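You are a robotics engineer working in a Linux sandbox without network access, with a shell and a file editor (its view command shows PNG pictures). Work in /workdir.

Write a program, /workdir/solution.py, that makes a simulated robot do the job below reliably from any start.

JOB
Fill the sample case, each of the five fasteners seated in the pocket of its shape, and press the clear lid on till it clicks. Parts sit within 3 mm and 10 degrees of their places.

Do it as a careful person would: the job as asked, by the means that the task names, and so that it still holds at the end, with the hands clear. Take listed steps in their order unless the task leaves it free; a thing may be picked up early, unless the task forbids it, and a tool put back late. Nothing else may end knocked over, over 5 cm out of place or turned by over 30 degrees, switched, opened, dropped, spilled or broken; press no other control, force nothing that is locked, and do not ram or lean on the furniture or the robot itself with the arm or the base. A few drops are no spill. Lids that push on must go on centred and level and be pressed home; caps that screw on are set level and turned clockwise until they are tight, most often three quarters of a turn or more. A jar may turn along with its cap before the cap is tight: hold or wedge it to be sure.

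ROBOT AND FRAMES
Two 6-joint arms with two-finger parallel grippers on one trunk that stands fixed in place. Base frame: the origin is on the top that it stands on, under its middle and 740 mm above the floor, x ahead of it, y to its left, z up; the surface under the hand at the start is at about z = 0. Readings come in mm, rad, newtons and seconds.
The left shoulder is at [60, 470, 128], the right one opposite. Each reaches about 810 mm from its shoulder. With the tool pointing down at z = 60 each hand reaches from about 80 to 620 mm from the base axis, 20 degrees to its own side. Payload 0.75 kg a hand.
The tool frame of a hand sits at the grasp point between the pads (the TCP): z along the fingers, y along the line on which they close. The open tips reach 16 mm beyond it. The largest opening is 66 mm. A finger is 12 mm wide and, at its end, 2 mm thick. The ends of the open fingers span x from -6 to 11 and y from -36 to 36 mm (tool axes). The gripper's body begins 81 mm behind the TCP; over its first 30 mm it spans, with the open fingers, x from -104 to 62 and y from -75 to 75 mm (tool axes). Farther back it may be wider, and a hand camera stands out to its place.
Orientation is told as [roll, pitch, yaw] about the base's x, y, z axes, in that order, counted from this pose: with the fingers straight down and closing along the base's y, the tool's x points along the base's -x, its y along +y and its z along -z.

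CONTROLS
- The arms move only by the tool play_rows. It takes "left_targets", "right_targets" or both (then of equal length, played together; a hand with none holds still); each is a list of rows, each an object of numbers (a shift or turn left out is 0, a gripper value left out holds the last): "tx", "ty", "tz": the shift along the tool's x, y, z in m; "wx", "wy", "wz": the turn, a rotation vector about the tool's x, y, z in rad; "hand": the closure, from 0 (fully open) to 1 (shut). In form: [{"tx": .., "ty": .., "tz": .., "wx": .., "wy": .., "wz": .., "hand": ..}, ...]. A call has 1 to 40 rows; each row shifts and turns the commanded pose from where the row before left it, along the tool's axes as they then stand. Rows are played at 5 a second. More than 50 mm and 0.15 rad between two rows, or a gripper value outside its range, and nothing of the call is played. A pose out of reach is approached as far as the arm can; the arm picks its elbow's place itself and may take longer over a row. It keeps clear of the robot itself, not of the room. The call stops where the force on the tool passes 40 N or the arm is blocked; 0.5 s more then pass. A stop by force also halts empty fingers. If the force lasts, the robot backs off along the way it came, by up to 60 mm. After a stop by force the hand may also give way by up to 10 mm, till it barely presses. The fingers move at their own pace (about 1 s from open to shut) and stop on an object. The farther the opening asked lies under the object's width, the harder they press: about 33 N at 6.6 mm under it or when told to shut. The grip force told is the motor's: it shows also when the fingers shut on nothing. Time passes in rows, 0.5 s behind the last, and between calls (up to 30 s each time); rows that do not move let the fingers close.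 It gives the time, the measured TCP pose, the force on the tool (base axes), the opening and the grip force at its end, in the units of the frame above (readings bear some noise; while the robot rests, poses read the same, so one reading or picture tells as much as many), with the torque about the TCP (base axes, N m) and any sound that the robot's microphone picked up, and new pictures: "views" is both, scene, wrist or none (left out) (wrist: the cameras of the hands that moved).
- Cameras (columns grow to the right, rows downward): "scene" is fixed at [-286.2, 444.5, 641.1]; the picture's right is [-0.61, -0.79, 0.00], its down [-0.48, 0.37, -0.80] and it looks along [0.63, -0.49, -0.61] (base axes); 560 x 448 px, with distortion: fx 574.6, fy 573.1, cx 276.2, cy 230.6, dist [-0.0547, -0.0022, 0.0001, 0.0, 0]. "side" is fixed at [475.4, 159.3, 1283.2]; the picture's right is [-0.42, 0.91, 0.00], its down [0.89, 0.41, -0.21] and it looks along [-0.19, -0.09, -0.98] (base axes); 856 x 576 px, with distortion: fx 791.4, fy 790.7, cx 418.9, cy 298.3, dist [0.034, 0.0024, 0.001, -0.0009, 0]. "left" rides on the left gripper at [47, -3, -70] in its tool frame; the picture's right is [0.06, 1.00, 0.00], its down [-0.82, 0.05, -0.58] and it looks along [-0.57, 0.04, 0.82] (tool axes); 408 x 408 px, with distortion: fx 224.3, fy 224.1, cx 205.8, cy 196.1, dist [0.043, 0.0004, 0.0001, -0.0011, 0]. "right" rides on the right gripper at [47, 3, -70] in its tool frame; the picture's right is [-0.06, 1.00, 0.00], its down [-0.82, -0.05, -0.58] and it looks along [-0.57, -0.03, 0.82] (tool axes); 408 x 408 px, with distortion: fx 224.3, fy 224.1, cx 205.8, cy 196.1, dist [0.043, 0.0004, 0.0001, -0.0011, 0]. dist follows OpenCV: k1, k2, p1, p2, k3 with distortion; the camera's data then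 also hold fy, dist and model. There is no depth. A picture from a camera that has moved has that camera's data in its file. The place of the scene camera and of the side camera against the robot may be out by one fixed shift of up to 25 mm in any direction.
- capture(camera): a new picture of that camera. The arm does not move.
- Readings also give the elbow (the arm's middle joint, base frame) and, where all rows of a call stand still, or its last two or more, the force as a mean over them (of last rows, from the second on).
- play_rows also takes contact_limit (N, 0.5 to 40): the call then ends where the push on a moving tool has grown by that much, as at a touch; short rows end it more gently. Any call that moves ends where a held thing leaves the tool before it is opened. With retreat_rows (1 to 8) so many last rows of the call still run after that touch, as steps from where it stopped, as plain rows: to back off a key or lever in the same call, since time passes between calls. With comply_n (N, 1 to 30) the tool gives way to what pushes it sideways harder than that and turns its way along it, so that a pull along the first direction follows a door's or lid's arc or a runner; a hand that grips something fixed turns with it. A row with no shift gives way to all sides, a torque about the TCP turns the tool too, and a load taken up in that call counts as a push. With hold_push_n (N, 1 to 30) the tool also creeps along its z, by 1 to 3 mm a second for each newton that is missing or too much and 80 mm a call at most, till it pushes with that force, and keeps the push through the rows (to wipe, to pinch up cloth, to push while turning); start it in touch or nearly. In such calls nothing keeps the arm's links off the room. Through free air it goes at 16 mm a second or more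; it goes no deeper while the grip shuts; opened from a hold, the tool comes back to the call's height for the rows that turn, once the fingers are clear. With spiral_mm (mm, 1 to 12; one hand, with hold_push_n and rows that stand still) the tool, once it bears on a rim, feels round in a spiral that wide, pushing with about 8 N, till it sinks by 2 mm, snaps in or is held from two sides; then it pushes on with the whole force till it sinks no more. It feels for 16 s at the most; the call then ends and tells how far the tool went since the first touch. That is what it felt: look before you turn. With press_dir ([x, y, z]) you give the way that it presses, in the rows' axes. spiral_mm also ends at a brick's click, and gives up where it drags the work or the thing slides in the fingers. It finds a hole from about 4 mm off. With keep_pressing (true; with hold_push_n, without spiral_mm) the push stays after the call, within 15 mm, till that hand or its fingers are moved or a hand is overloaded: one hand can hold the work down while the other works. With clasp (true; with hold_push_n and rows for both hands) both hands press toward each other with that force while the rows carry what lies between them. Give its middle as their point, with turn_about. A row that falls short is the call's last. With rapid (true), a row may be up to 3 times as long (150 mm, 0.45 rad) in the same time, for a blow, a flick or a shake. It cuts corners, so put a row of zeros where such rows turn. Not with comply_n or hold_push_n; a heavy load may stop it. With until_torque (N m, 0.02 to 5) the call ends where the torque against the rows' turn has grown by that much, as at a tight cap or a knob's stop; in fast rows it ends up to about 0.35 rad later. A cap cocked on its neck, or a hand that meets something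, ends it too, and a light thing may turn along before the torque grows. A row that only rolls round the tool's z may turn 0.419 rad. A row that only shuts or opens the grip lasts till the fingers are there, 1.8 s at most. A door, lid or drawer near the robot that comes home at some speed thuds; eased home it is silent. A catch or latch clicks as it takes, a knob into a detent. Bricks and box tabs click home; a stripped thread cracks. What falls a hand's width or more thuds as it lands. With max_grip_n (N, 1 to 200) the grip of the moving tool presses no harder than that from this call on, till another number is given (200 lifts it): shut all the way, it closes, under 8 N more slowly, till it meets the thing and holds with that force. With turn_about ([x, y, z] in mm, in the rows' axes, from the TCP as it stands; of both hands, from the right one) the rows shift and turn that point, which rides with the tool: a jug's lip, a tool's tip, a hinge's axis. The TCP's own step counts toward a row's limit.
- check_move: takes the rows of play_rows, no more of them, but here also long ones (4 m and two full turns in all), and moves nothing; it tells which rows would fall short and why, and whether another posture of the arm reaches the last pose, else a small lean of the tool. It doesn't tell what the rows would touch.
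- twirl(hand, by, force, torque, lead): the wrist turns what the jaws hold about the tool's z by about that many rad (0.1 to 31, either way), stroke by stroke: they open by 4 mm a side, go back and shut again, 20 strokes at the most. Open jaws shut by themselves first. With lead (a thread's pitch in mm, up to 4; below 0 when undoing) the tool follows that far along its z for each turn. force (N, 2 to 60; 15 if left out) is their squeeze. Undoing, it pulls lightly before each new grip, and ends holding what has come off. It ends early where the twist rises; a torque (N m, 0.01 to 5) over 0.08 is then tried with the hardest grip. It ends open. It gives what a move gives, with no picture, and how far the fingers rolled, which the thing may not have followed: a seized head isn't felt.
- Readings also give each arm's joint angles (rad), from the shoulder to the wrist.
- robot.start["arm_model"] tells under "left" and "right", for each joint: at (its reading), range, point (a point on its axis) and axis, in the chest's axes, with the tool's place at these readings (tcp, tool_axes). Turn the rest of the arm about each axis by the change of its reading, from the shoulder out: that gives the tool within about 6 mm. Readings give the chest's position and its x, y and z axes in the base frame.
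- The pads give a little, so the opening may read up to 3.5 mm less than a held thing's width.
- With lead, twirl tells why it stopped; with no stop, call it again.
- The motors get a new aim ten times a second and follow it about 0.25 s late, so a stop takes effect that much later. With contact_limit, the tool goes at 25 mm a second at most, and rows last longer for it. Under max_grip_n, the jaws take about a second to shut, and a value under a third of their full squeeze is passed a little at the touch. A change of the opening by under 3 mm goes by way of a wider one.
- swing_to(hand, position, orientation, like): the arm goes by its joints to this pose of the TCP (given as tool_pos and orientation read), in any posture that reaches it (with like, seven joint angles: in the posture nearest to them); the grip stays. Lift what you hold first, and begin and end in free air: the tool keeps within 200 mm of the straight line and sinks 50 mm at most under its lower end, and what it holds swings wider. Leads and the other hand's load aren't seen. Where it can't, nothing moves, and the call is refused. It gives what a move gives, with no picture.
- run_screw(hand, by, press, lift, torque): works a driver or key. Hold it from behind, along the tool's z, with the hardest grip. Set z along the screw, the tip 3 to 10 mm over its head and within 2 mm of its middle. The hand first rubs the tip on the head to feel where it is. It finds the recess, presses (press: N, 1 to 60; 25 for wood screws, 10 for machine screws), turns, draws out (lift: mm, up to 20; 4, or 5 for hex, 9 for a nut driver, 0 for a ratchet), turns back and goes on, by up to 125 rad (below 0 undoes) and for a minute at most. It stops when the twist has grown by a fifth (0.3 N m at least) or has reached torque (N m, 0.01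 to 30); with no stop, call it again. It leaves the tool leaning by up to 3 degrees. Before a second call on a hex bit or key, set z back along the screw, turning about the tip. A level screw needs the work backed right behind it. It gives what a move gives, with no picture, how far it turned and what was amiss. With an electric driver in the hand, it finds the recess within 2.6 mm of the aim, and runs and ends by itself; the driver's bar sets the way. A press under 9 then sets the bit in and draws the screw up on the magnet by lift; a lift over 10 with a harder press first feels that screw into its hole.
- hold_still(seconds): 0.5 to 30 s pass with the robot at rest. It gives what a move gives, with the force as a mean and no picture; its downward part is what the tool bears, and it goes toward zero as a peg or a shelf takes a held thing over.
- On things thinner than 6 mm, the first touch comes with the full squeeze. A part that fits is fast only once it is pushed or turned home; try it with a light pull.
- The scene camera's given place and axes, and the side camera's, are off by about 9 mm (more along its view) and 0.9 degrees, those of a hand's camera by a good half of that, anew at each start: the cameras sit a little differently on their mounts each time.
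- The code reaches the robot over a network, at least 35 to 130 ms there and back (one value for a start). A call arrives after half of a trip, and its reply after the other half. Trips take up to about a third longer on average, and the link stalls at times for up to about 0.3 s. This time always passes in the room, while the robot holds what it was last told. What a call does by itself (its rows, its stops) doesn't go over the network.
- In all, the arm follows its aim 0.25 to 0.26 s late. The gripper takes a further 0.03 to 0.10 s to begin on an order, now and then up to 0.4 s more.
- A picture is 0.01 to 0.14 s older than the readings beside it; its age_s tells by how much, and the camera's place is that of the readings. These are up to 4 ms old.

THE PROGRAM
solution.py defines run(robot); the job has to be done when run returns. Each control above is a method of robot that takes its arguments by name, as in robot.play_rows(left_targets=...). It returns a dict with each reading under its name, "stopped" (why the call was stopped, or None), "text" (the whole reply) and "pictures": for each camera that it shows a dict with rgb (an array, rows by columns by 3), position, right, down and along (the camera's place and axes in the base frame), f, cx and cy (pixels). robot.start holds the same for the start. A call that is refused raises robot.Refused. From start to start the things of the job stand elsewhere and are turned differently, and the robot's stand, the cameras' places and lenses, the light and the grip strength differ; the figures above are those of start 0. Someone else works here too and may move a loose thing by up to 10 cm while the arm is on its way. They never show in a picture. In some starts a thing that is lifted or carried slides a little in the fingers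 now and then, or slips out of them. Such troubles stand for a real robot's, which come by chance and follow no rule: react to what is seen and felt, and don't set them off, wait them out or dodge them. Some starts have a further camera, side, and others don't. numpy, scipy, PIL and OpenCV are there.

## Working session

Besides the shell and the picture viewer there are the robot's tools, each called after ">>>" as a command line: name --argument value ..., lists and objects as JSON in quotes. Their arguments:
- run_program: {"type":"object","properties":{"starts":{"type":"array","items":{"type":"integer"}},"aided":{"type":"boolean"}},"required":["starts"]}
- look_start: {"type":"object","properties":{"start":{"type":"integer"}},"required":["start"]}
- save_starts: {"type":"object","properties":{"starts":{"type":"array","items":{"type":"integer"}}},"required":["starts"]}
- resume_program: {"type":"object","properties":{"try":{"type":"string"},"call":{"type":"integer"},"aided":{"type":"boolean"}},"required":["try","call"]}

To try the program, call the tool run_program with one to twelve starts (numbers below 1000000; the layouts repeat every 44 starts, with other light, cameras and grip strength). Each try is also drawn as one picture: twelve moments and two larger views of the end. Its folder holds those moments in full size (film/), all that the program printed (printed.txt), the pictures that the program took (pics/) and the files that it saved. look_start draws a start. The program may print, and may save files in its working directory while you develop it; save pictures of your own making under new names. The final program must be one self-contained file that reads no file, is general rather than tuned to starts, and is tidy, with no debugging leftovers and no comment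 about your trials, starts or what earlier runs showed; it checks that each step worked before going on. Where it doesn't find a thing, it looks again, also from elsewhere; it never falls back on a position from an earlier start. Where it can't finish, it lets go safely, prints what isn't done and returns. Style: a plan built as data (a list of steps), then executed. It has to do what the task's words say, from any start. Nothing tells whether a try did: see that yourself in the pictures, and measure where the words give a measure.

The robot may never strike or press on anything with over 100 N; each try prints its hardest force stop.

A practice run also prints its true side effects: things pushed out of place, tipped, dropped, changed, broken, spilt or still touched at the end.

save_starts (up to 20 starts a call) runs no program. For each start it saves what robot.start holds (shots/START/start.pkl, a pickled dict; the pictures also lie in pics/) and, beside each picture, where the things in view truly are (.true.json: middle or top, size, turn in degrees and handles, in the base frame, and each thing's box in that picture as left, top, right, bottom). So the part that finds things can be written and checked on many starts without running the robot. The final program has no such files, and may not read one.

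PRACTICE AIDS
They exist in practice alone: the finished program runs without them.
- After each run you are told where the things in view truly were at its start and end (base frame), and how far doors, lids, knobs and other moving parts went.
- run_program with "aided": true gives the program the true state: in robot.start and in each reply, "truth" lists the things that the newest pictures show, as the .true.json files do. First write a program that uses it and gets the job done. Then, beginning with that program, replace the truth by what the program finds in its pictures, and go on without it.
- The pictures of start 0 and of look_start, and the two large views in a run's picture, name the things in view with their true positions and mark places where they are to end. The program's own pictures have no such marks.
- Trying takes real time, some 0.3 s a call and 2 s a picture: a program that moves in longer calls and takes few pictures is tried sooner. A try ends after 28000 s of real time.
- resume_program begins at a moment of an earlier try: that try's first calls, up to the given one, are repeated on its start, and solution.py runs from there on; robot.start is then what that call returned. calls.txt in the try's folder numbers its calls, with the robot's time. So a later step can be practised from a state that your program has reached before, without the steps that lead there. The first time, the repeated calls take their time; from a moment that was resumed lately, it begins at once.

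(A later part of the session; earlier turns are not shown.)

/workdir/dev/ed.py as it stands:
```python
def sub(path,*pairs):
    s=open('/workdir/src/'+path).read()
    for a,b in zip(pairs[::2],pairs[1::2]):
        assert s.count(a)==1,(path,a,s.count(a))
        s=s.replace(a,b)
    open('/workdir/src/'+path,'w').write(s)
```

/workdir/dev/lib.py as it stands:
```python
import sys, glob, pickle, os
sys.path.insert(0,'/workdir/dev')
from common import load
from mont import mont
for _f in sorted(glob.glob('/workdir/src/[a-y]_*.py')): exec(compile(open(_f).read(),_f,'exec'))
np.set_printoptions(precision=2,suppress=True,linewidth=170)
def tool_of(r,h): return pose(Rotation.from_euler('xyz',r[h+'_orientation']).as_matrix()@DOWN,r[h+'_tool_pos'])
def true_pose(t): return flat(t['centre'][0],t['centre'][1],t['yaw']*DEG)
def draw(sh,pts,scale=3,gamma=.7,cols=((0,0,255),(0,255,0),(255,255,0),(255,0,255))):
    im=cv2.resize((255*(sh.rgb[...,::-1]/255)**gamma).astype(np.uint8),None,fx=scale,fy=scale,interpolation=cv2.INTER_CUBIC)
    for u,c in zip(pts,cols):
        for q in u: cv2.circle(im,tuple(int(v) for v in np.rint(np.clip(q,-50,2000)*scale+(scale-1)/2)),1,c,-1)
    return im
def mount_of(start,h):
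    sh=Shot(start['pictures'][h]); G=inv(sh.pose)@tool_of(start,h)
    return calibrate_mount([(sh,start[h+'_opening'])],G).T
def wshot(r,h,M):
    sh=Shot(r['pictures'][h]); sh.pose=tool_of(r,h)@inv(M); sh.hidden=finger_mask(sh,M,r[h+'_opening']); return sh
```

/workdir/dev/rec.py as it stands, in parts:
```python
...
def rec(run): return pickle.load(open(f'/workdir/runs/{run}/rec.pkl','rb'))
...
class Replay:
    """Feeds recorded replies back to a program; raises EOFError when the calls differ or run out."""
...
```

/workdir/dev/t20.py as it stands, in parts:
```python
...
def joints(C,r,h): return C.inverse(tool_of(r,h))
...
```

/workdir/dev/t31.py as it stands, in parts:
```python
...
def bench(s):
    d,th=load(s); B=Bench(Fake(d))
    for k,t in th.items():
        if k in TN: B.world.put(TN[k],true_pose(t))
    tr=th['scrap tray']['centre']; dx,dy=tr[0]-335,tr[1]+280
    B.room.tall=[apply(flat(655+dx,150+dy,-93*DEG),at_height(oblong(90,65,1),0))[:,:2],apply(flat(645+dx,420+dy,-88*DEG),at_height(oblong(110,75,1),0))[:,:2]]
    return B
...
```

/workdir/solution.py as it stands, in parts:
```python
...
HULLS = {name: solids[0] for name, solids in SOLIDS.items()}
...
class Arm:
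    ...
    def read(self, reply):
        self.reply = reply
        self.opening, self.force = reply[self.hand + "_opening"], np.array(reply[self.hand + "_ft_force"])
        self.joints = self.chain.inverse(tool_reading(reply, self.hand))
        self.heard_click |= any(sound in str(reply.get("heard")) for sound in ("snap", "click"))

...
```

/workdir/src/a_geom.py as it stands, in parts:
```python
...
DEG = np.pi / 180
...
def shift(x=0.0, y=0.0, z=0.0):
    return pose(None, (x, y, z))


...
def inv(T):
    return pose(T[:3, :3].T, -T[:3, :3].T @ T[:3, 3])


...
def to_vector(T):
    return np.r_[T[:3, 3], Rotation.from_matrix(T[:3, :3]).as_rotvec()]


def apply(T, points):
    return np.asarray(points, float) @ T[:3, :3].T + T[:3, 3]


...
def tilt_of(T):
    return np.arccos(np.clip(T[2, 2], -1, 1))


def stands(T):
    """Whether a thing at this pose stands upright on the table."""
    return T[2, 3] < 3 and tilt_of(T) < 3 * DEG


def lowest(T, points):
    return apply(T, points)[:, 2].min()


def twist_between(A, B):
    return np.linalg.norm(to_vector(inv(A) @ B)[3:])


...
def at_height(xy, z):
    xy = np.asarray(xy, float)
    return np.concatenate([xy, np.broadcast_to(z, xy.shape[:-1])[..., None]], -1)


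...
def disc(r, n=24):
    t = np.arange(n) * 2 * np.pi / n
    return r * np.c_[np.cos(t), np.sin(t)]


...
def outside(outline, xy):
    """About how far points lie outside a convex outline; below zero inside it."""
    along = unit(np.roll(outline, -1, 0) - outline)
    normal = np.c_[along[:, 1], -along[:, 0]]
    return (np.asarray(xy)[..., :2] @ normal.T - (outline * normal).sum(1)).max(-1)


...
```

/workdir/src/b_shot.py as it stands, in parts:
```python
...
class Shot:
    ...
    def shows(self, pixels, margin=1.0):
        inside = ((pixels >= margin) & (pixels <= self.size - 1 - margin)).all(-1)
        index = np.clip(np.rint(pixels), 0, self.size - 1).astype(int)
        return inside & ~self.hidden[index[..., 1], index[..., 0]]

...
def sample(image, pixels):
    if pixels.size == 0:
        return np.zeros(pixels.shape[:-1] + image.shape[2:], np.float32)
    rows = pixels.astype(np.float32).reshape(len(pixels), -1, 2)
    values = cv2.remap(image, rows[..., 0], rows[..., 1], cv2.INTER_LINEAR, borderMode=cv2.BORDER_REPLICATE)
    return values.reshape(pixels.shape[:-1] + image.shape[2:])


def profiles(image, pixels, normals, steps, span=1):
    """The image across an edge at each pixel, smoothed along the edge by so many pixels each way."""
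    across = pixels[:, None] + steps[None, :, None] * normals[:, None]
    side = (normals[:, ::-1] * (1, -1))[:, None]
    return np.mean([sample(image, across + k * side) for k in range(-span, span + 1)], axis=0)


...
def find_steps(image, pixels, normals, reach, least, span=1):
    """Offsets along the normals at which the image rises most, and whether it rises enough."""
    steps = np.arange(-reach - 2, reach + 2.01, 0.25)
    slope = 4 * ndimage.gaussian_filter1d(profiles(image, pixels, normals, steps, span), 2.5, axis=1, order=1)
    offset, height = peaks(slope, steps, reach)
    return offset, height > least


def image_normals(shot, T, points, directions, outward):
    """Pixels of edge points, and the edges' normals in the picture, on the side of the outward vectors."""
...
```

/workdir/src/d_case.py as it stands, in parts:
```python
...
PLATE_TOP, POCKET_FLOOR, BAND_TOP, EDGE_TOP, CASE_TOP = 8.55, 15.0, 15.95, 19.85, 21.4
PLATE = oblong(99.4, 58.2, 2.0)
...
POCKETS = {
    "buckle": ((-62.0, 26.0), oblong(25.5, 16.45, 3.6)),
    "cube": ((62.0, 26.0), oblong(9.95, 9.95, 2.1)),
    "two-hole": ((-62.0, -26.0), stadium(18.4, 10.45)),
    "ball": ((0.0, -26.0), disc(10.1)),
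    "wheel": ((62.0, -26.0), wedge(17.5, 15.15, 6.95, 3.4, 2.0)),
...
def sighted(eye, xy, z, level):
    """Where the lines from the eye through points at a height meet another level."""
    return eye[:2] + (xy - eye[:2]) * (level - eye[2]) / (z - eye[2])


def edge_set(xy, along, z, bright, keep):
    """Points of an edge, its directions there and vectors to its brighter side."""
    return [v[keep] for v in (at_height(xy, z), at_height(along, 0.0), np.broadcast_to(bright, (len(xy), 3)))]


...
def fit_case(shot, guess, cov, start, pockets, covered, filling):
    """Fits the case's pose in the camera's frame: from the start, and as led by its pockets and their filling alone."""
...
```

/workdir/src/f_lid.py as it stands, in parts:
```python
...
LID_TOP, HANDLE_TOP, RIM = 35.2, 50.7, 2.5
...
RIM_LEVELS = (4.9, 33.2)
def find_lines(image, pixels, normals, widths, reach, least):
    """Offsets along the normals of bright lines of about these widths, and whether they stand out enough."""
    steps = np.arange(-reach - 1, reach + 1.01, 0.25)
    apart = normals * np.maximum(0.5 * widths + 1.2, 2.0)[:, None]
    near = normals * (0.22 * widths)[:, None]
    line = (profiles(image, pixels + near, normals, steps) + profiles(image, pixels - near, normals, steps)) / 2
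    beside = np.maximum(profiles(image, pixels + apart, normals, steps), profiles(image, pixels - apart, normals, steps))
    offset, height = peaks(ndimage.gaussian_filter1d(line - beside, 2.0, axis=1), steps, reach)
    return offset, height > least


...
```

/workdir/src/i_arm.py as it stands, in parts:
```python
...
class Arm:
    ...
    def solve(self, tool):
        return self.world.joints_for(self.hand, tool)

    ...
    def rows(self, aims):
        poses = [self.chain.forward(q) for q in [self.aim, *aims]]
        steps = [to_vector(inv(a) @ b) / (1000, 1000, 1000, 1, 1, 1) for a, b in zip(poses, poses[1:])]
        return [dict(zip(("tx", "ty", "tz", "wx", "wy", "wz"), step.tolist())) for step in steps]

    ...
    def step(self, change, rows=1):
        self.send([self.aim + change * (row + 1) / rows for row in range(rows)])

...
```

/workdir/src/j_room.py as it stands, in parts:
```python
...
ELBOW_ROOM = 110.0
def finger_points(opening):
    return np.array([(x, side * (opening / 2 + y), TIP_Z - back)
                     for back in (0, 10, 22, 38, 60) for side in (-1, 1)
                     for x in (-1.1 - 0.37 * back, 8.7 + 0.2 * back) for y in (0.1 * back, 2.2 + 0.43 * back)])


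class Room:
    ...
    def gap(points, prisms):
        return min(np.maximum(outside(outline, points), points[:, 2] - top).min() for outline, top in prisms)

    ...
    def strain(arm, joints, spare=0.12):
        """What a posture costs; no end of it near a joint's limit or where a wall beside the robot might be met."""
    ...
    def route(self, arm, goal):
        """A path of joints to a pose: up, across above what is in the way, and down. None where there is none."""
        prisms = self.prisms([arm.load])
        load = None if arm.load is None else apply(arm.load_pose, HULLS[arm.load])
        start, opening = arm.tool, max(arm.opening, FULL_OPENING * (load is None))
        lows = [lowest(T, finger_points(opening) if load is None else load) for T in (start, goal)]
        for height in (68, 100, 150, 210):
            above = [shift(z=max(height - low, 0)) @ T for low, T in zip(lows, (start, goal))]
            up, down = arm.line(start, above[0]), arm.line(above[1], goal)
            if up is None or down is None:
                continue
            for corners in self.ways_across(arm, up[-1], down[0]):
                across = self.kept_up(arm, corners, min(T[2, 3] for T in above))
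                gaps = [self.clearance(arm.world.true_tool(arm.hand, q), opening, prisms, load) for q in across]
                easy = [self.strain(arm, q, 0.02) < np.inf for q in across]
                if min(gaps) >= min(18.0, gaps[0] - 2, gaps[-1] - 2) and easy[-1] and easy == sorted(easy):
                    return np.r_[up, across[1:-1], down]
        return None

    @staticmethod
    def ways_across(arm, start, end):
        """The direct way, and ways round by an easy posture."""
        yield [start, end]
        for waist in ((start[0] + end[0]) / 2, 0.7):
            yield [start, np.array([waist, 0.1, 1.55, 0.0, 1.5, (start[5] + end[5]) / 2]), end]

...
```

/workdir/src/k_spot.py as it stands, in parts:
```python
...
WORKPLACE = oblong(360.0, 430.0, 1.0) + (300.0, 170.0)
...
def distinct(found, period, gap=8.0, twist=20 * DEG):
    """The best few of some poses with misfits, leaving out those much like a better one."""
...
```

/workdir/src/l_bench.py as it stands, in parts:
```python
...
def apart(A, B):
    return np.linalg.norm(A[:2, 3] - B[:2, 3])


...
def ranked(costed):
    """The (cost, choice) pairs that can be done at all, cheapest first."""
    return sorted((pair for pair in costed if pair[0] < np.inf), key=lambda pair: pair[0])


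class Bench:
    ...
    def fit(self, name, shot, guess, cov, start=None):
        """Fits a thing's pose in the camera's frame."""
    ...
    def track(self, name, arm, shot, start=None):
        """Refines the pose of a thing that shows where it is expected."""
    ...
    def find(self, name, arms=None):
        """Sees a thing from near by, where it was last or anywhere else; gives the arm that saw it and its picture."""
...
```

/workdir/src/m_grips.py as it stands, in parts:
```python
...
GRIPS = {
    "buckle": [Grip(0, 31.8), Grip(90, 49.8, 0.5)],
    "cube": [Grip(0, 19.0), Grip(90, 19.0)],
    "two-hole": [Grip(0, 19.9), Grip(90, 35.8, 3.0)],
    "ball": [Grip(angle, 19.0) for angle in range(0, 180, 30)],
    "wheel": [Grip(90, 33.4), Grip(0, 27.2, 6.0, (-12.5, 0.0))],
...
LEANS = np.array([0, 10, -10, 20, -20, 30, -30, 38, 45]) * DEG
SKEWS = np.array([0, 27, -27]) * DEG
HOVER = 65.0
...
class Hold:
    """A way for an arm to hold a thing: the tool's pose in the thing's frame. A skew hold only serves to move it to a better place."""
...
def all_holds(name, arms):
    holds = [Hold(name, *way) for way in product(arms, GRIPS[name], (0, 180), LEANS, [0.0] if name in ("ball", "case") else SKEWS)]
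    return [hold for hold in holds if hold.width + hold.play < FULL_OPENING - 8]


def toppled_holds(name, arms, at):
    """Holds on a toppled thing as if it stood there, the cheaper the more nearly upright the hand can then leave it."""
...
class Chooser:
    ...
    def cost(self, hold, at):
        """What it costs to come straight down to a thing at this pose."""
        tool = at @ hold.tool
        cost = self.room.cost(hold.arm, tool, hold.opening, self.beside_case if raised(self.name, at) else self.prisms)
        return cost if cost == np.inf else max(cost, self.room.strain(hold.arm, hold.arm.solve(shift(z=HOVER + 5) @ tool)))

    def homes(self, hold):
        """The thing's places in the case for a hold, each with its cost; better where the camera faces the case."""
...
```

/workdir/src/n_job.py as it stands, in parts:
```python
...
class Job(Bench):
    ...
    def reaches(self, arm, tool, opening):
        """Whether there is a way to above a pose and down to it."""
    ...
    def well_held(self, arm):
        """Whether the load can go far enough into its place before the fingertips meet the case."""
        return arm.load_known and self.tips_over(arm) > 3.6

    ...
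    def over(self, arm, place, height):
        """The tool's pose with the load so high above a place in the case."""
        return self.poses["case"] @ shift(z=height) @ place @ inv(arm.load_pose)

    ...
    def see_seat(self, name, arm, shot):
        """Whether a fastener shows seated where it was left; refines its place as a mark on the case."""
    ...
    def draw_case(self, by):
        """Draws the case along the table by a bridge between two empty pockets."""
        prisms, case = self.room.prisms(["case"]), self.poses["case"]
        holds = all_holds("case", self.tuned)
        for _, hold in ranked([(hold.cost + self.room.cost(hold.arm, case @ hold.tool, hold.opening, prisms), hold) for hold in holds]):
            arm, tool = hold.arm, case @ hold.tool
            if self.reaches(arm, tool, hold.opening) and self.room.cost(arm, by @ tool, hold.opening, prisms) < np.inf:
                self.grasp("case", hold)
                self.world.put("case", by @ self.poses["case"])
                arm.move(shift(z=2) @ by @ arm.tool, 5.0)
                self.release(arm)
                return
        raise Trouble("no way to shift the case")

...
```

```bash
cd /workdir; awk 'length>120 {print FILENAME":"FNR": "length": "$0}' src/[a-y]_*.py | cut -c5-; python -c "import black" 2>&1 | tail -1; python -c "import pyflakes" 2>&1 | tail -1
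```

```text
a_geom.py:132: 125:     half = np.array([(a, narrow - nick), (a - nick, narrow + nick * slope), (cut - a, wide - cut * slope), (-a, wide - cut)])
b_shot.py:134: 122:             change = np.linalg.solve(info, rows.T @ (weights * errors) - prior @ np.r_[to_vector(inv(guess) @ T), swells])
c_fingers.py:47: 122:         score = score + np.minimum(sample(light, pixels + 2 * normals) - sample(light, pixels - 2 * normals), 0.2).mean(1)
d_case.py:33: 129:         yield edge_set(xy, along, BAND_TOP, inward, wall_shows & (outside(outline, sighted(eye, xy, BAND_TOP, EDGE_TOP)) < -0.3))
d_case.py:34: 130:         yield edge_set(xy, along, EDGE_TOP, inward, ~wall_shows & (outside(outline, sighted(eye, xy, EDGE_TOP, BAND_TOP)) < -0.3))
d_case.py:42: 122:     yield edge_set(xy, along, EDGE_TOP, out, (facing < 0) & (outside(PLATE, sighted(eye, xy, EDGE_TOP, PLATE_TOP)) > 1.0))
d_case.py:57: 129:         seen = shot.shows(pixels + reach * normals, 2) & shot.shows(pixels - reach * normals, 2) & (sample(covered, pixels) == 0)
e_parts.py:90: 139:         offset, ok = find_steps(-rough, pixels, normals, reach, 0.009) if reach > 4 else find_steps(-colour, pixels, normals, reach, 0.014)
f_lid.py:15: 121:     beside = np.maximum(profiles(image, pixels + apart, normals, steps), profiles(image, pixels - apart, normals, steps))
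f_lid.py:29: 127:         lines = [(at_height(xy, z), *image_normals(shot, T, at_height(xy, z), at_height(along, 0.0), out)) for z in RIM_LEVELS]
h_world.py:33: 132:         """Sets a thing down at a pose, with so much doubt (mm, degrees); unless it stands, its height and tilt are in doubt too."""
i_arm.py:171: 121:         """Sinks to a pose: at first only while it is on the plumb line, and feeling for the way in where it is borne."""
j_room.py:56: 131:         if margins.min() < spare or joints[4] < 2.5 * spare or stretch > 604 - 60 * spare or outward > ELBOW_ROOM + 6 - 50 * spare:
j_room.py:58: 130:         return (max(stretch - 510, 0) / 45) ** 2 + (max(0.4 - margins.min(), 0) / 0.3) ** 2 + (max(0.8 - joints[4], 0) / 0.4) ** 2
k_spot.py:32: 126:     """Slides and turns a resting part till it fills a blob; gives poses, with the outlines' misfit as a share of its size."""
k_spot.py:47: 126:     """Poses at which a resting part would fill a blob, on the table or on a shelf (outline, height), each with its misfit."""
k_spot.py:75: 135:         return distinct([(0.15 * (1 - score), T) for T, score in found if score > 0.2 and outside(WORKPLACE, T[:2, 3]) < 0], 2 * np.pi)
k_spot.py:98: 131:     """The cells at a level that some picture shows behind a patch of a colour and size, and those that some picture shows bare."""
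l_bench.py:14: 124:          for angle, count in ((0, 1), (20, 6), (42, 10), (66, 12), (90, 12), (114, 12)) for way in disc(angle * DEG, count)]
l_bench.py:118: 125:             return fit_case(shot, guess, cov, start, [part for part in POCKETS if part not in self.seated], covered, filling)
l_bench.py:130: 123:             best.append((np.mean([fit.closeness for fit in fits[-len(shots):]]) - bias * tilt_of(inv(near) @ T), fits[-1]))
l_bench.py:164: 128:         if standing != stands(last) or twist_between(guess, fit.T) > 12 * DEG or off @ np.linalg.solve(cov + fit.cov, off) > 30:
l_bench.py:173: 127:         """Takes note of loose things near this one that have been moved; the large ones get a look of their own if need be."""
l_bench.py:217: 127:         """Looks at a thing's last place, from a second side if need be; gives the arm that saw it and its picture, or None."""
m_grips.py:3: 127: # The hand's turn against a thing in degrees, the width between the pads, how much worse that grip is, and where its middle is.
m_grips.py:14: 135: TIP_LEVELS = {"case": POCKET_FLOOR + 2.0, "lid": LID_TOP + 3.0, "buckle": 6.2, "wheel": 6.7, "two-hole": 6.7, "cube": 7.5, "ball": 6.1}
m_grips.py:22: 135:     """A way for an arm to hold a thing: the tool's pose in the thing's frame. A skew hold only serves to move it to a better place."""
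m_grips.py:28: 130:         self.cost = grip.worse + (lean / (20 * DEG)) ** 2 + (arm.hand == "right") + 30 * abs(skew) + (name == "ball" and lean < 0)
m_grips.py:46: 131:     holds = [Hold(name, *way) for way in product(arms, GRIPS[name], (0, 180), LEANS, [0.0] if name in ("ball", "case") else SKEWS)]
m_grips.py:54: 127:     holds = [Hold(name, arm, GRIPS[name][0], angle, lean, 0.0) for arm, angle, lean in product(arms, range(0, 360, 10), LEANS)]
m_grips.py:85: 123:         return cost if cost == np.inf else max(cost, self.room.strain(hold.arm, hold.arm.solve(shift(z=HOVER + 5) @ tool)))
m_grips.py:99: 126:             return ranked([(hold.cost + self.cost(hold, at), hold) for hold in toppled_holds(self.name, self.bench.arms, at)])
m_grips.py:105: 123:         finishing = [other for _, other in ranked([(other.cost + cost, other) for other, cost in self.onward.items()])[:8]]
m_grips.py:107: 123:         grid = np.stack(np.meshgrid(*(np.arange(a, b, 40.0) for a, b in zip(area.min(0), area.max(0)))), -1).reshape(-1, 2)
m_grips.py:111: 125:                 cost = self.cost(hold, at @ rest) if self.room.gap(apply(at, HULLS[self.name]), self.prisms) > 15 else np.inf
m_grips.py:113: 126:                     costed.append((cost + min((other.cost + self.onward[other] + self.cost(other, at) for other in finishing),
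n_job.py:82: 125:         """Refits where the load sits in the hand, allowing for a slip once it is off the table; False if it doesn't show."""
n_job.py:154: 132:             height = lowest(arm.tool @ arm.load_pose, HULLS[arm.load]) if arm.load else lowest(arm.tool, finger_points(arm.opening))
n_job.py:184: 125:         """Brings a thing above its place, by way of the table where it has to be taken anew; gives the arm and the place."""
n_job.py:188: 124:             homes = [place for cost, place in chooser.homes(arm.hold) if cost <= chooser.detour + 1 and self.well_held(arm)]
n_job.py:189: 125:             place = next((place for place in homes if self.reaches(arm, self.over(arm, place, 0.0), arm.hold.opening)), None)
n_job.py:241: 136:         for _, hold in ranked([(hold.cost + self.room.cost(hold.arm, case @ hold.tool, hold.opening, prisms), hold) for hold in holds]):
n_job.py:276: 125:         if not (self.track("case", arm, shot) and self.see_seat(name, arm, shot) or self.see_seat(name, *self.find("case"))):
o_run.py:36: 132:     print("Not done: " + "; ".join(step.title for step in undone) if undone else "The case is filled and its lid has clicked home.")
ModuleNotFoundError: No module named 'black'
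ModuleNotFoundError: No module named 'pyflakes'
```

```bash
cd /workdir; rm -rf bak/src_047; cp -r src bak/src_047; cat > dev/ed1.py <<'EOF'
from ed import sub
sub('a_geom.py',
"    half = np.array([(a, narrow - nick), (a - nick, narrow + nick * slope), (cut - a, wide - cut * slope), (-a, wide - cut)])",
"    half = np.array([(a, narrow - nick), (a - nick, narrow + nick * slope),\n                     (cut - a, wide - cut * slope), (-a, wide - cut)])")
sub('b_shot.py',
"            change = np.linalg.solve(info, rows.T @ (weights * errors) - prior @ np.r_[to_vector(inv(guess) @ T), swells])",
"            strayed = np.r_[to_vector(inv(guess) @ T), swells]\n            change = np.linalg.solve(info, rows.T @ (weights * errors) - prior @ strayed)")
sub('c_fingers.py',
"        score = score + np.minimum(sample(light, pixels + 2 * normals) - sample(light, pixels - 2 * normals), 0.2).mean(1)",
"        contrast = sample(light, pixels + 2 * normals) - sample(light, pixels - 2 * normals)\n        score = score + np.minimum(contrast, 0.2).mean(1)")
sub('d_case.py',
"        yield edge_set(xy, along, BAND_TOP, inward, wall_shows & (outside(outline, sighted(eye, xy, BAND_TOP, EDGE_TOP)) < -0.3))\n        yield edge_set(xy, along, EDGE_TOP, inward, ~wall_shows & (outside(outline, sighted(eye, xy, EDGE_TOP, BAND_TOP)) < -0.3))",
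"        for z, other, side in ((BAND_TOP, EDGE_TOP, wall_shows), (EDGE_TOP, BAND_TOP, ~wall_shows)):\n            yield edge_set(xy, along, z, inward, side & (outside(outline, sighted(eye, xy, z, other)) < -0.3))",
"    yield edge_set(xy, along, EDGE_TOP, out, (facing < 0) & (outside(PLATE, sighted(eye, xy, EDGE_TOP, PLATE_TOP)) > 1.0))",
"    against_table = outside(PLATE, sighted(eye, xy, EDGE_TOP, PLATE_TOP)) > 1.0\n    yield edge_set(xy, along, EDGE_TOP, out, (facing < 0) & against_table)",
"        seen = shot.shows(pixels + reach * normals, 2) & shot.shows(pixels - reach * normals, 2) & (sample(covered, pixels) == 0)",
"        seen = shot.shows(pixels + reach * normals, 2) & shot.shows(pixels - reach * normals, 2)\n        seen &= sample(covered, pixels) == 0")
sub('e_parts.py',
"        offset, ok = find_steps(-rough, pixels, normals, reach, 0.009) if reach > 4 else find_steps(-colour, pixels, normals, reach, 0.014)",
"        values, least = (rough, 0.009) if reach > 4 else (colour, 0.014)\n        offset, ok = find_steps(-values, pixels, normals, reach, least)")
sub('f_lid.py',
"    beside = np.maximum(profiles(image, pixels + apart, normals, steps), profiles(image, pixels - apart, normals, steps))",
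"    beside = np.maximum(profiles(image, pixels + aside, normals, steps),\n                        profiles(image, pixels - aside, normals, steps))",
"    apart = normals * np.maximum", "    aside = normals * np.maximum",
"        lines = [(at_height(xy, z), *image_normals(shot, T, at_height(xy, z), at_height(along, 0.0), out)) for z in RIM_LEVELS]",
"        lines = [(at_height(xy, z), *image_normals(shot, T, at_height(xy, z), at_height(along, 0.0), out))\n                 for z in RIM_LEVELS]")
sub('h_world.py',
'"""Sets a thing down at a pose, with so much doubt (mm, degrees); unless it stands, its height and tilt are in doubt too."""',
'"""Gives a thing a pose, with so much doubt (mm, degrees); unless it stands, also in its height and tilt."""')
sub('i_arm.py',
'"""Sinks to a pose: at first only while it is on the plumb line, and feeling for the way in where it is borne."""',
'"""Sinks to a pose, at first only while on its plumb line, and feels for the way in where it is borne."""')
sub('j_room.py',
"        if margins.min() < spare or joints[4] < 2.5 * spare or stretch > 604 - 60 * spare or outward > ELBOW_ROOM + 6 - 50 * spare:",
"        if (margins.min() < spare or joints[4] < 2.5 * spare or stretch > 604 - 60 * spare\n                or outward > ELBOW_ROOM + 6 - 50 * spare):",
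"        return (max(stretch - 510, 0) / 45) ** 2 + (max(0.4 - margins.min(), 0) / 0.3) ** 2 + (max(0.8 - joints[4], 0) / 0.4) ** 2",
"        return ((max(stretch - 510, 0) / 45) ** 2 + (max(0.4 - margins.min(), 0) / 0.3) ** 2\n                + (max(0.8 - joints[4], 0) / 0.4) ** 2)",
"self.ways_across(arm, up[-1], down[0])", "self.ways_across(up[-1], down[0])",
"def ways_across(arm, start, end):", "def ways_across(start, end):")
sub('k_spot.py',
'"""Slides and turns a resting part till it fills a blob; gives poses, with the outlines\' misfit as a share of its size."""',
'"""Slides and turns a resting part till it fills a blob; gives poses, with the misfit as a share of its size."""',
'"""Poses at which a resting part would fill a blob, on the table or on a shelf (outline, height), each with its misfit."""',
'"""Poses, with misfits, at which a resting part would fill a blob, on the table or on a shelf (outline, height)."""',
"        return distinct([(0.15 * (1 - score), T) for T, score in found if score > 0.2 and outside(WORKPLACE, T[:2, 3]) < 0], 2 * np.pi)",
"        likely = [(0.15 * (1 - score), T) for T, score in found if score > 0.2 and outside(WORKPLACE, T[:2, 3]) < 0]\n        return distinct(likely, 2 * np.pi)",
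'"""The cells at a level that some picture shows behind a patch of a colour and size, and those that some picture shows bare."""',
'"""The cells at a level that some picture shows behind a patch of a colour and size, and those that show bare."""')
sub('l_bench.py',
"         for angle, count in ((0, 1), (20, 6), (42, 10), (66, 12), (90, 12), (114, 12)) for way in disc(angle * DEG, count)]",
"         for angle, count in ((0, 1), (20, 6), (42, 10), (66, 12), (90, 12), (114, 12))\n         for way in disc(angle * DEG, count)]",
"            return fit_case(shot, guess, cov, start, [part for part in POCKETS if part not in self.seated], covered, filling)",
"            empty = [part for part in POCKETS if part not in self.seated]\n            return fit_case(shot, guess, cov, start, empty, covered, filling)",
"            best.append((np.mean([fit.closeness for fit in fits[-len(shots):]]) - bias * tilt_of(inv(near) @ T), fits[-1]))",
"            closeness = np.mean([fit.closeness for fit in fits[-len(shots):]])\n            best.append((closeness - bias * tilt_of(inv(near) @ T), fits[-1]))",
"        if standing != stands(last) or twist_between(guess, fit.T) > 12 * DEG or off @ np.linalg.solve(cov + fit.cov, off) > 30:",
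"        surprise = off @ np.linalg.solve(cov + fit.cov, off)\n        if standing != stands(last) or twist_between(guess, fit.T) > 12 * DEG or surprise > 30:",
'"""Takes note of loose things near this one that have been moved; the large ones get a look of their own if need be."""',
'"""Takes note of moved things near this one; the large ones get a look of their own if need be."""',
'"""Looks at a thing\'s last place, from a second side if need be; gives the arm that saw it and its picture, or None."""',
'"""Looks at a thing\'s last place, from two sides if need be; gives the arm that saw it and its picture."""')
sub('m_grips.py',
"# The hand's turn against a thing in degrees, the width between the pads, how much worse that grip is, and where its middle is.",
"# The hand's turn against a thing in degrees, the width between the pads, how much worse that grip is, and its middle.",
'TIP_LEVELS = {"case": POCKET_FLOOR + 2.0, "lid": LID_TOP + 3.0, "buckle": 6.2, "wheel": 6.7, "two-hole": 6.7, "cube": 7.5, "ball": 6.1}',
'TIP_LEVELS = {"case": POCKET_FLOOR + 2.0, "lid": LID_TOP + 3.0,\n              "buckle": 6.2, "wheel": 6.7, "two-hole": 6.7, "cube": 7.5, "ball": 6.1}',
'''"""A way for an arm to hold a thing: the tool's pose in the thing's frame. A skew hold only serves to move it to a better place."""''',
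'''"""A way for an arm to hold a thing: the tool's pose in the thing's frame.\n\n    A skew hold only serves to move the thing to a better place.\n    """''',
'        self.cost = grip.worse + (lean / (20 * DEG)) ** 2 + (arm.hand == "right") + 30 * abs(skew) + (name == "ball" and lean < 0)',
'        self.cost = (grip.worse + (lean / (20 * DEG)) ** 2 + (arm.hand == "right") + 30 * abs(skew)\n                     + (name == "ball" and lean < 0))',
'    holds = [Hold(name, *way) for way in product(arms, GRIPS[name], (0, 180), LEANS, [0.0] if name in ("ball", "case") else SKEWS)]',
'    skews = [0.0] if name in ("ball", "case") else SKEWS\n    holds = [Hold(name, *way) for way in product(arms, GRIPS[name], (0, 180), LEANS, skews)]',
"    holds = [Hold(name, arm, GRIPS[name][0], angle, lean, 0.0) for arm, angle, lean in product(arms, range(0, 360, 10), LEANS)]",
"    holds = [Hold(name, *way) for way in product(arms, GRIPS[name][:1], range(0, 360, 10), LEANS, [0.0])]",
"        return cost if cost == np.inf else max(cost, self.room.strain(hold.arm, hold.arm.solve(shift(z=HOVER + 5) @ tool)))",
"        if cost == np.inf:\n            return cost\n        return max(cost, self.room.strain(hold.arm, hold.arm.solve(shift(z=HOVER + 5) @ tool)))",
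"            return ranked([(hold.cost + self.cost(hold, at), hold) for hold in toppled_holds(self.name, self.bench.arms, at)])",
"            holds = toppled_holds(self.name, self.bench.arms, at)\n            return ranked([(hold.cost + self.cost(hold, at), hold) for hold in holds])",
"        finishing = [other for _, other in ranked([(other.cost + cost, other) for other, cost in self.onward.items()])[:8]]",
"        finishing = ranked([(other.cost + cost, other) for other, cost in self.onward.items()])[:8]",
"        grid = np.stack(np.meshgrid(*(np.arange(a, b, 40.0) for a, b in zip(area.min(0), area.max(0)))), -1).reshape(-1, 2)",
"        axes = (np.arange(a, b, 40.0) for a, b in zip(area.min(0), area.max(0)))\n        grid = np.stack(np.meshgrid(*axes), -1).reshape(-1, 2)",
"                cost = self.cost(hold, at @ rest) if self.room.gap(apply(at, HULLS[self.name]), self.prisms) > 15 else np.inf",
"                free = self.room.gap(apply(at, HULLS[self.name]), self.prisms) > 15\n                cost = self.cost(hold, at @ rest) if free else np.inf",
"                    costed.append((cost + min((other.cost + self.onward[other] + self.cost(other, at) for other in finishing),\n                                              default=0.0) + apart(at, hold.arm.tool) / 300, at @ rest))",
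"                    finish = min((own + self.cost(other, at) for own, other in finishing), default=0.0)\n                    costed.append((cost + finish + apart(at, hold.arm.tool) / 300, at @ rest))")
sub('n_job.py',
'"""Refits where the load sits in the hand, allowing for a slip once it is off the table; False if it doesn\'t show."""',
'"""Refits where the load sits in the hand, where it may have slipped once lifted; False if it doesn\'t show."""',
"            height = lowest(arm.tool @ arm.load_pose, HULLS[arm.load]) if arm.load else lowest(arm.tool, finger_points(arm.opening))",
"            points = apply(arm.load_pose, HULLS[arm.load]) if arm.load else finger_points(arm.opening)\n            height = lowest(arm.tool, points)",
'"""Brings a thing above its place, by way of the table where it has to be taken anew; gives the arm and the place."""',
'"""Brings a thing above its place, by way of the table if it has to be taken anew; gives arm and place."""',
"            homes = [place for cost, place in chooser.homes(arm.hold) if cost <= chooser.detour + 1 and self.well_held(arm)]\n            place = next((place for place in homes if self.reaches(arm, self.over(arm, place, 0.0), arm.hold.opening)), None)",
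"            homes = chooser.homes(arm.hold) if self.well_held(arm) else []\n            place = next((home for cost, home in homes if cost <= chooser.detour + 1\n                          and self.reaches(arm, self.over(arm, home, 0.0), arm.hold.opening)), None)",
'''        holds = all_holds("case", self.tuned)
        for _, hold in ranked([(hold.cost + self.room.cost(hold.arm, case @ hold.tool, hold.opening, prisms), hold) for hold in holds]):''',
'''        holds = [(hold.cost + self.room.cost(hold.arm, case @ hold.tool, hold.opening, prisms), hold)
                 for hold in all_holds("case", self.tuned)]
        for _, hold in ranked(holds):''',
'''        if not (self.track("case", arm, shot) and self.see_seat(name, arm, shot) or self.see_seat(name, *self.find("case"))):''',
'''        shows_seated = self.track("case", arm, shot) and self.see_seat(name, arm, shot)
        if not shows_seated and not self.see_seat(name, *self.find("case")):''')
sub('o_run.py',
'''    print("Not done: " + "; ".join(step.title for step in undone) if undone else "The case is filled and its lid has clicked home.")''',
'''    if undone:
        print("Not done: " + "; ".join(step.title for step in undone))
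    else:
        print("The case is filled and its lid has clicked home.")''')
EOF
cd dev && python ed1.py; cd ..; awk 'length>120 {print FILENAME":"FNR": "length}' src/[a-y]_*.py; cat src/[a-y]_*.py > solution.py; python -m py_compile solution.py && wc solution.py; diff -r bak/src_047 src | grep -c '^[<>]'; tail -c 300 solution.py; head -20 solution.py; ls dev | head -100; cat dev/rp.py | head -60
```

```text
 1988 11486 94624 solution.py
131
     except Trouble as trouble:
            print(f"{step.title}: {trouble}")
            failures[step] += 1
            troubled = True
    if undone:
        print("Not done: " + "; ".join(step.title for step in undone))
    else:
        print("The case is filled and its lid has clicked home.")
from collections import Counter, deque, namedtuple
from contextlib import suppress
from itertools import product

import numpy as np
import cv2
from scipy import linalg, ndimage
from scipy.spatial.transform import Rotation

DEG = np.pi / 180
DOWN = np.diag([-1.0, 1.0, -1.0])
HANDS = ("left", "right")


# ---------------------------------------------------------------- poses (4 x 4 matrices, mm and rad)

def pose(rot=None, pos=None):
    out = np.eye(4)
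    if rot is not None:
        out[:3, :3] = rot
an6.py
an9.py
ba_case.py
ba_case2.py
ba_case3.py
ba_fing.py
ba_fing2.py
ba_lid.py
ba_parts.py
case_ba.pkl
case_ba3.pkl
common.py
devlib.py
dump.py
e1.py
e10.py
e11.py
e12.py
e13.py
e14.py
e15.py
e16.py
e2.py
e20.py
e21.py
e22.py
e23.py
e24.py
e25.py
e26.py
e27.py
e28.py
e3.py
e4.py
e5.py
e6.py
e7.py
e8.py
e9.py
ed.py
ed1.py
explib.py
fits_008_start28.pkl
fits_008_start33.pkl
hyst.pkl
lean_043_start10.pkl
lean_043_start2.pkl
lib.py
lidviews.pkl
log.py
mk.sh
mk2.sh
mont.py
ov.py
partviews.pkl
rec.py
refit_008_start28_left.pkl
refit_008_start28_right.pkl
refit_008_start33_left.pkl
refit_008_start33_right.pkl
rp.py
seats.pkl
show.py
sm.sh
t1.py
t10.py
t11.py
t12.py
t13.py
t14.py
t15.py
t16.py
t17.py
t18.py
t19.py
t2.py
t20.py
t21.py
t22.py
t3.py
t30.py
t31.py
t4.py
t40.py
t41.py
t42.py
t43.py
t44.py
t45.py
t46.py
t5.py
t50.py
t51.py
t52.py
t53.py
t54.py
t55.py
t56.py
t57.py
t58.py
from rec import *
def replay(run,patch):
    """Runs a run's own solution.py on its recorded replies; patch(G,rp) may hook into it."""
    R=rec(run); rp=Replay(R,False)
    G={'__name__':'x'}; exec(compile(open(f'/workdir/runs/{run}/solution.py').read(),'sol','exec'),G)
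    G['print']=lambda *a,**k:None
    patch(G,rp); os.chdir('/tmp')
    try: G['_run'](rp)
    except EOFError as e: print(run,e)
    return R
def hook(cls,name):
    def deco(f):
        o=getattr(cls,name); setattr(cls,name,lambda *a,**k:f(o,*a,**k))
    return deco
def truth_at(R,i):
    out={}
    for r in [R['start']]+[r for n,k,r in R['log'][:i] if isinstance(r,dict)]:
        for t in r.get('truth') or []:
            if t['name'] in TN: out[TN[t['name']]]=t
    return out
```

```bash
cd /workdir; cat dev/rec.py | head -70; ls runs/047_start118; cat > /tmp/rep.py <<'EOF'
import sys; sys.path.insert(0,'/workdir/dev')
from rec import *
run=sys.argv[1]
R=rec(run); rp=Replay(R,True)
G={'__name__':'x'}; exec(compile(open('/workdir/solution.py').read(),'sol','exec'),G)
os.chdir('/tmp')
try: G['run'](rp)
except EOFError as e: print(run,'EOF',e)
print(run,'done',rp.i if hasattr(rp,'i') else '',len(R['log']))
EOF
nproc
```

```text
from lib import *
exec(open('/workdir/dev/devlib.py').read())
def rec(run): return pickle.load(open(f'/workdir/runs/{run}/rec.pkl','rb'))
def pics(R):
    return [(i+1,h,p) for i,(n,kw,r) in enumerate(R['log']) if isinstance(r,dict) for h,p in (r.get('pictures') or {}).items()]
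def bgr(p,g=.7): return (255*(p['rgb'][...,::-1]/255)**g).astype(np.uint8)
class Replay:
    """Feeds recorded replies back to a program; raises EOFError when the calls differ or run out."""
    class Refused(Exception): pass
    def __init__(s,R,strict=True): s.start=R['start']; s.log=R['log']; s.i=0; s.strict=strict
    def __getattr__(s,name):
        def call(**kw):
            if s.i>=len(s.log): raise EOFError('end')
            n,k,r=s.log[s.i]
            if n!=name or (s.strict and set(k)!=set(kw)): raise EOFError(f'call {s.i+1}: {n} {list(k)} vs {name} {list(kw)}')
            s.i+=1
            if isinstance(r,str): raise s.Refused(r)
            return r
        return call
def aims(R,h):
    """(call, aims per row, joints after) by dead reckoning"""
    C=Chain(R['start'],h); T=tool_reading(R['start'],h); out=[]
    for i,(n,kw,r) in enumerate(R['log']):
        if n=='play_rows' and h+'_targets' in kw:
            qs=[]
            for row in kw[h+'_targets']:
                T=T@from_vector(np.array([row.get(k,0) for k in ('tx','ty','tz','wx','wy','wz')])*[1000,1000,1000,1,1,1]); qs.append(C.inverse(T))
            out.append((i+1,np.array(qs),C.inverse(tool_reading(r,h)),r))
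            if r['stopped']: T=tool_reading(r,h)
    return C,out
calls.txt
exp.txt
film
film.png
pics
printed.txt
rec.pkl
solution.py
2
```

```bash
cd /workdir; cat > /tmp/rep.py <<'EOF'
import sys; sys.path.insert(0,'/workdir/dev')
from rec import *
run=sys.argv[1]
R=rec(run)
class Cmp(Replay):
    worst=0
    def __getattr__(s,name):
        inner=Replay.__getattr__(s,name)
        def call(**kw):
            if s.i<len(s.log):
                k=s.log[s.i][1]
                for key in kw:
                    if key.endswith('targets') and key in k:
                        if len(k[key])!=len(kw[key]): raise EOFError(f'len at {s.i}')
                        for a,b in zip(k[key],kw[key]):
                            Cmp.worst=max(Cmp.worst,max(abs(a[x]-b[x]) for x in a))
            return inner(**kw)
        return call
rp=Cmp(R,True)
G={'__name__':'x'}; exec(compile(open('/workdir/solution.py').read(),'sol','exec'),G)
os.chdir('/tmp')
try: G['run'](rp)
except EOFError as e: print(run,'EOF',e)
print(run,'done',rp.i,len(R['log']),'worst diff',Cmp.worst)
EOF
(timeout 500 python /tmp/rep.py 047_start118 > /tmp/r1.txt 2>&1 &) ; timeout 500 python /tmp/rep.py 047_start113 2>&1 | tail -8; sleep 45; cat /tmp/r1.txt | tail
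```

```text
The case is filled and its lid has clicked home.
047_start113 done 387 387 worst diff 0
```

```bash
sleep 20; cat /tmp/r1.txt | tail
```

```text
seat the cube: the cube isn't where it was
press the lid on: stopped in row 12 (left hand): the held thing left the tool; the commanded pose is now the measured one
press the lid on: stopped in row 18 (left hand): the held thing left the tool; the commanded pose is now the measured one
The case is filled and its lid has clicked home.
047_start118 done 599 599 worst diff 0
```

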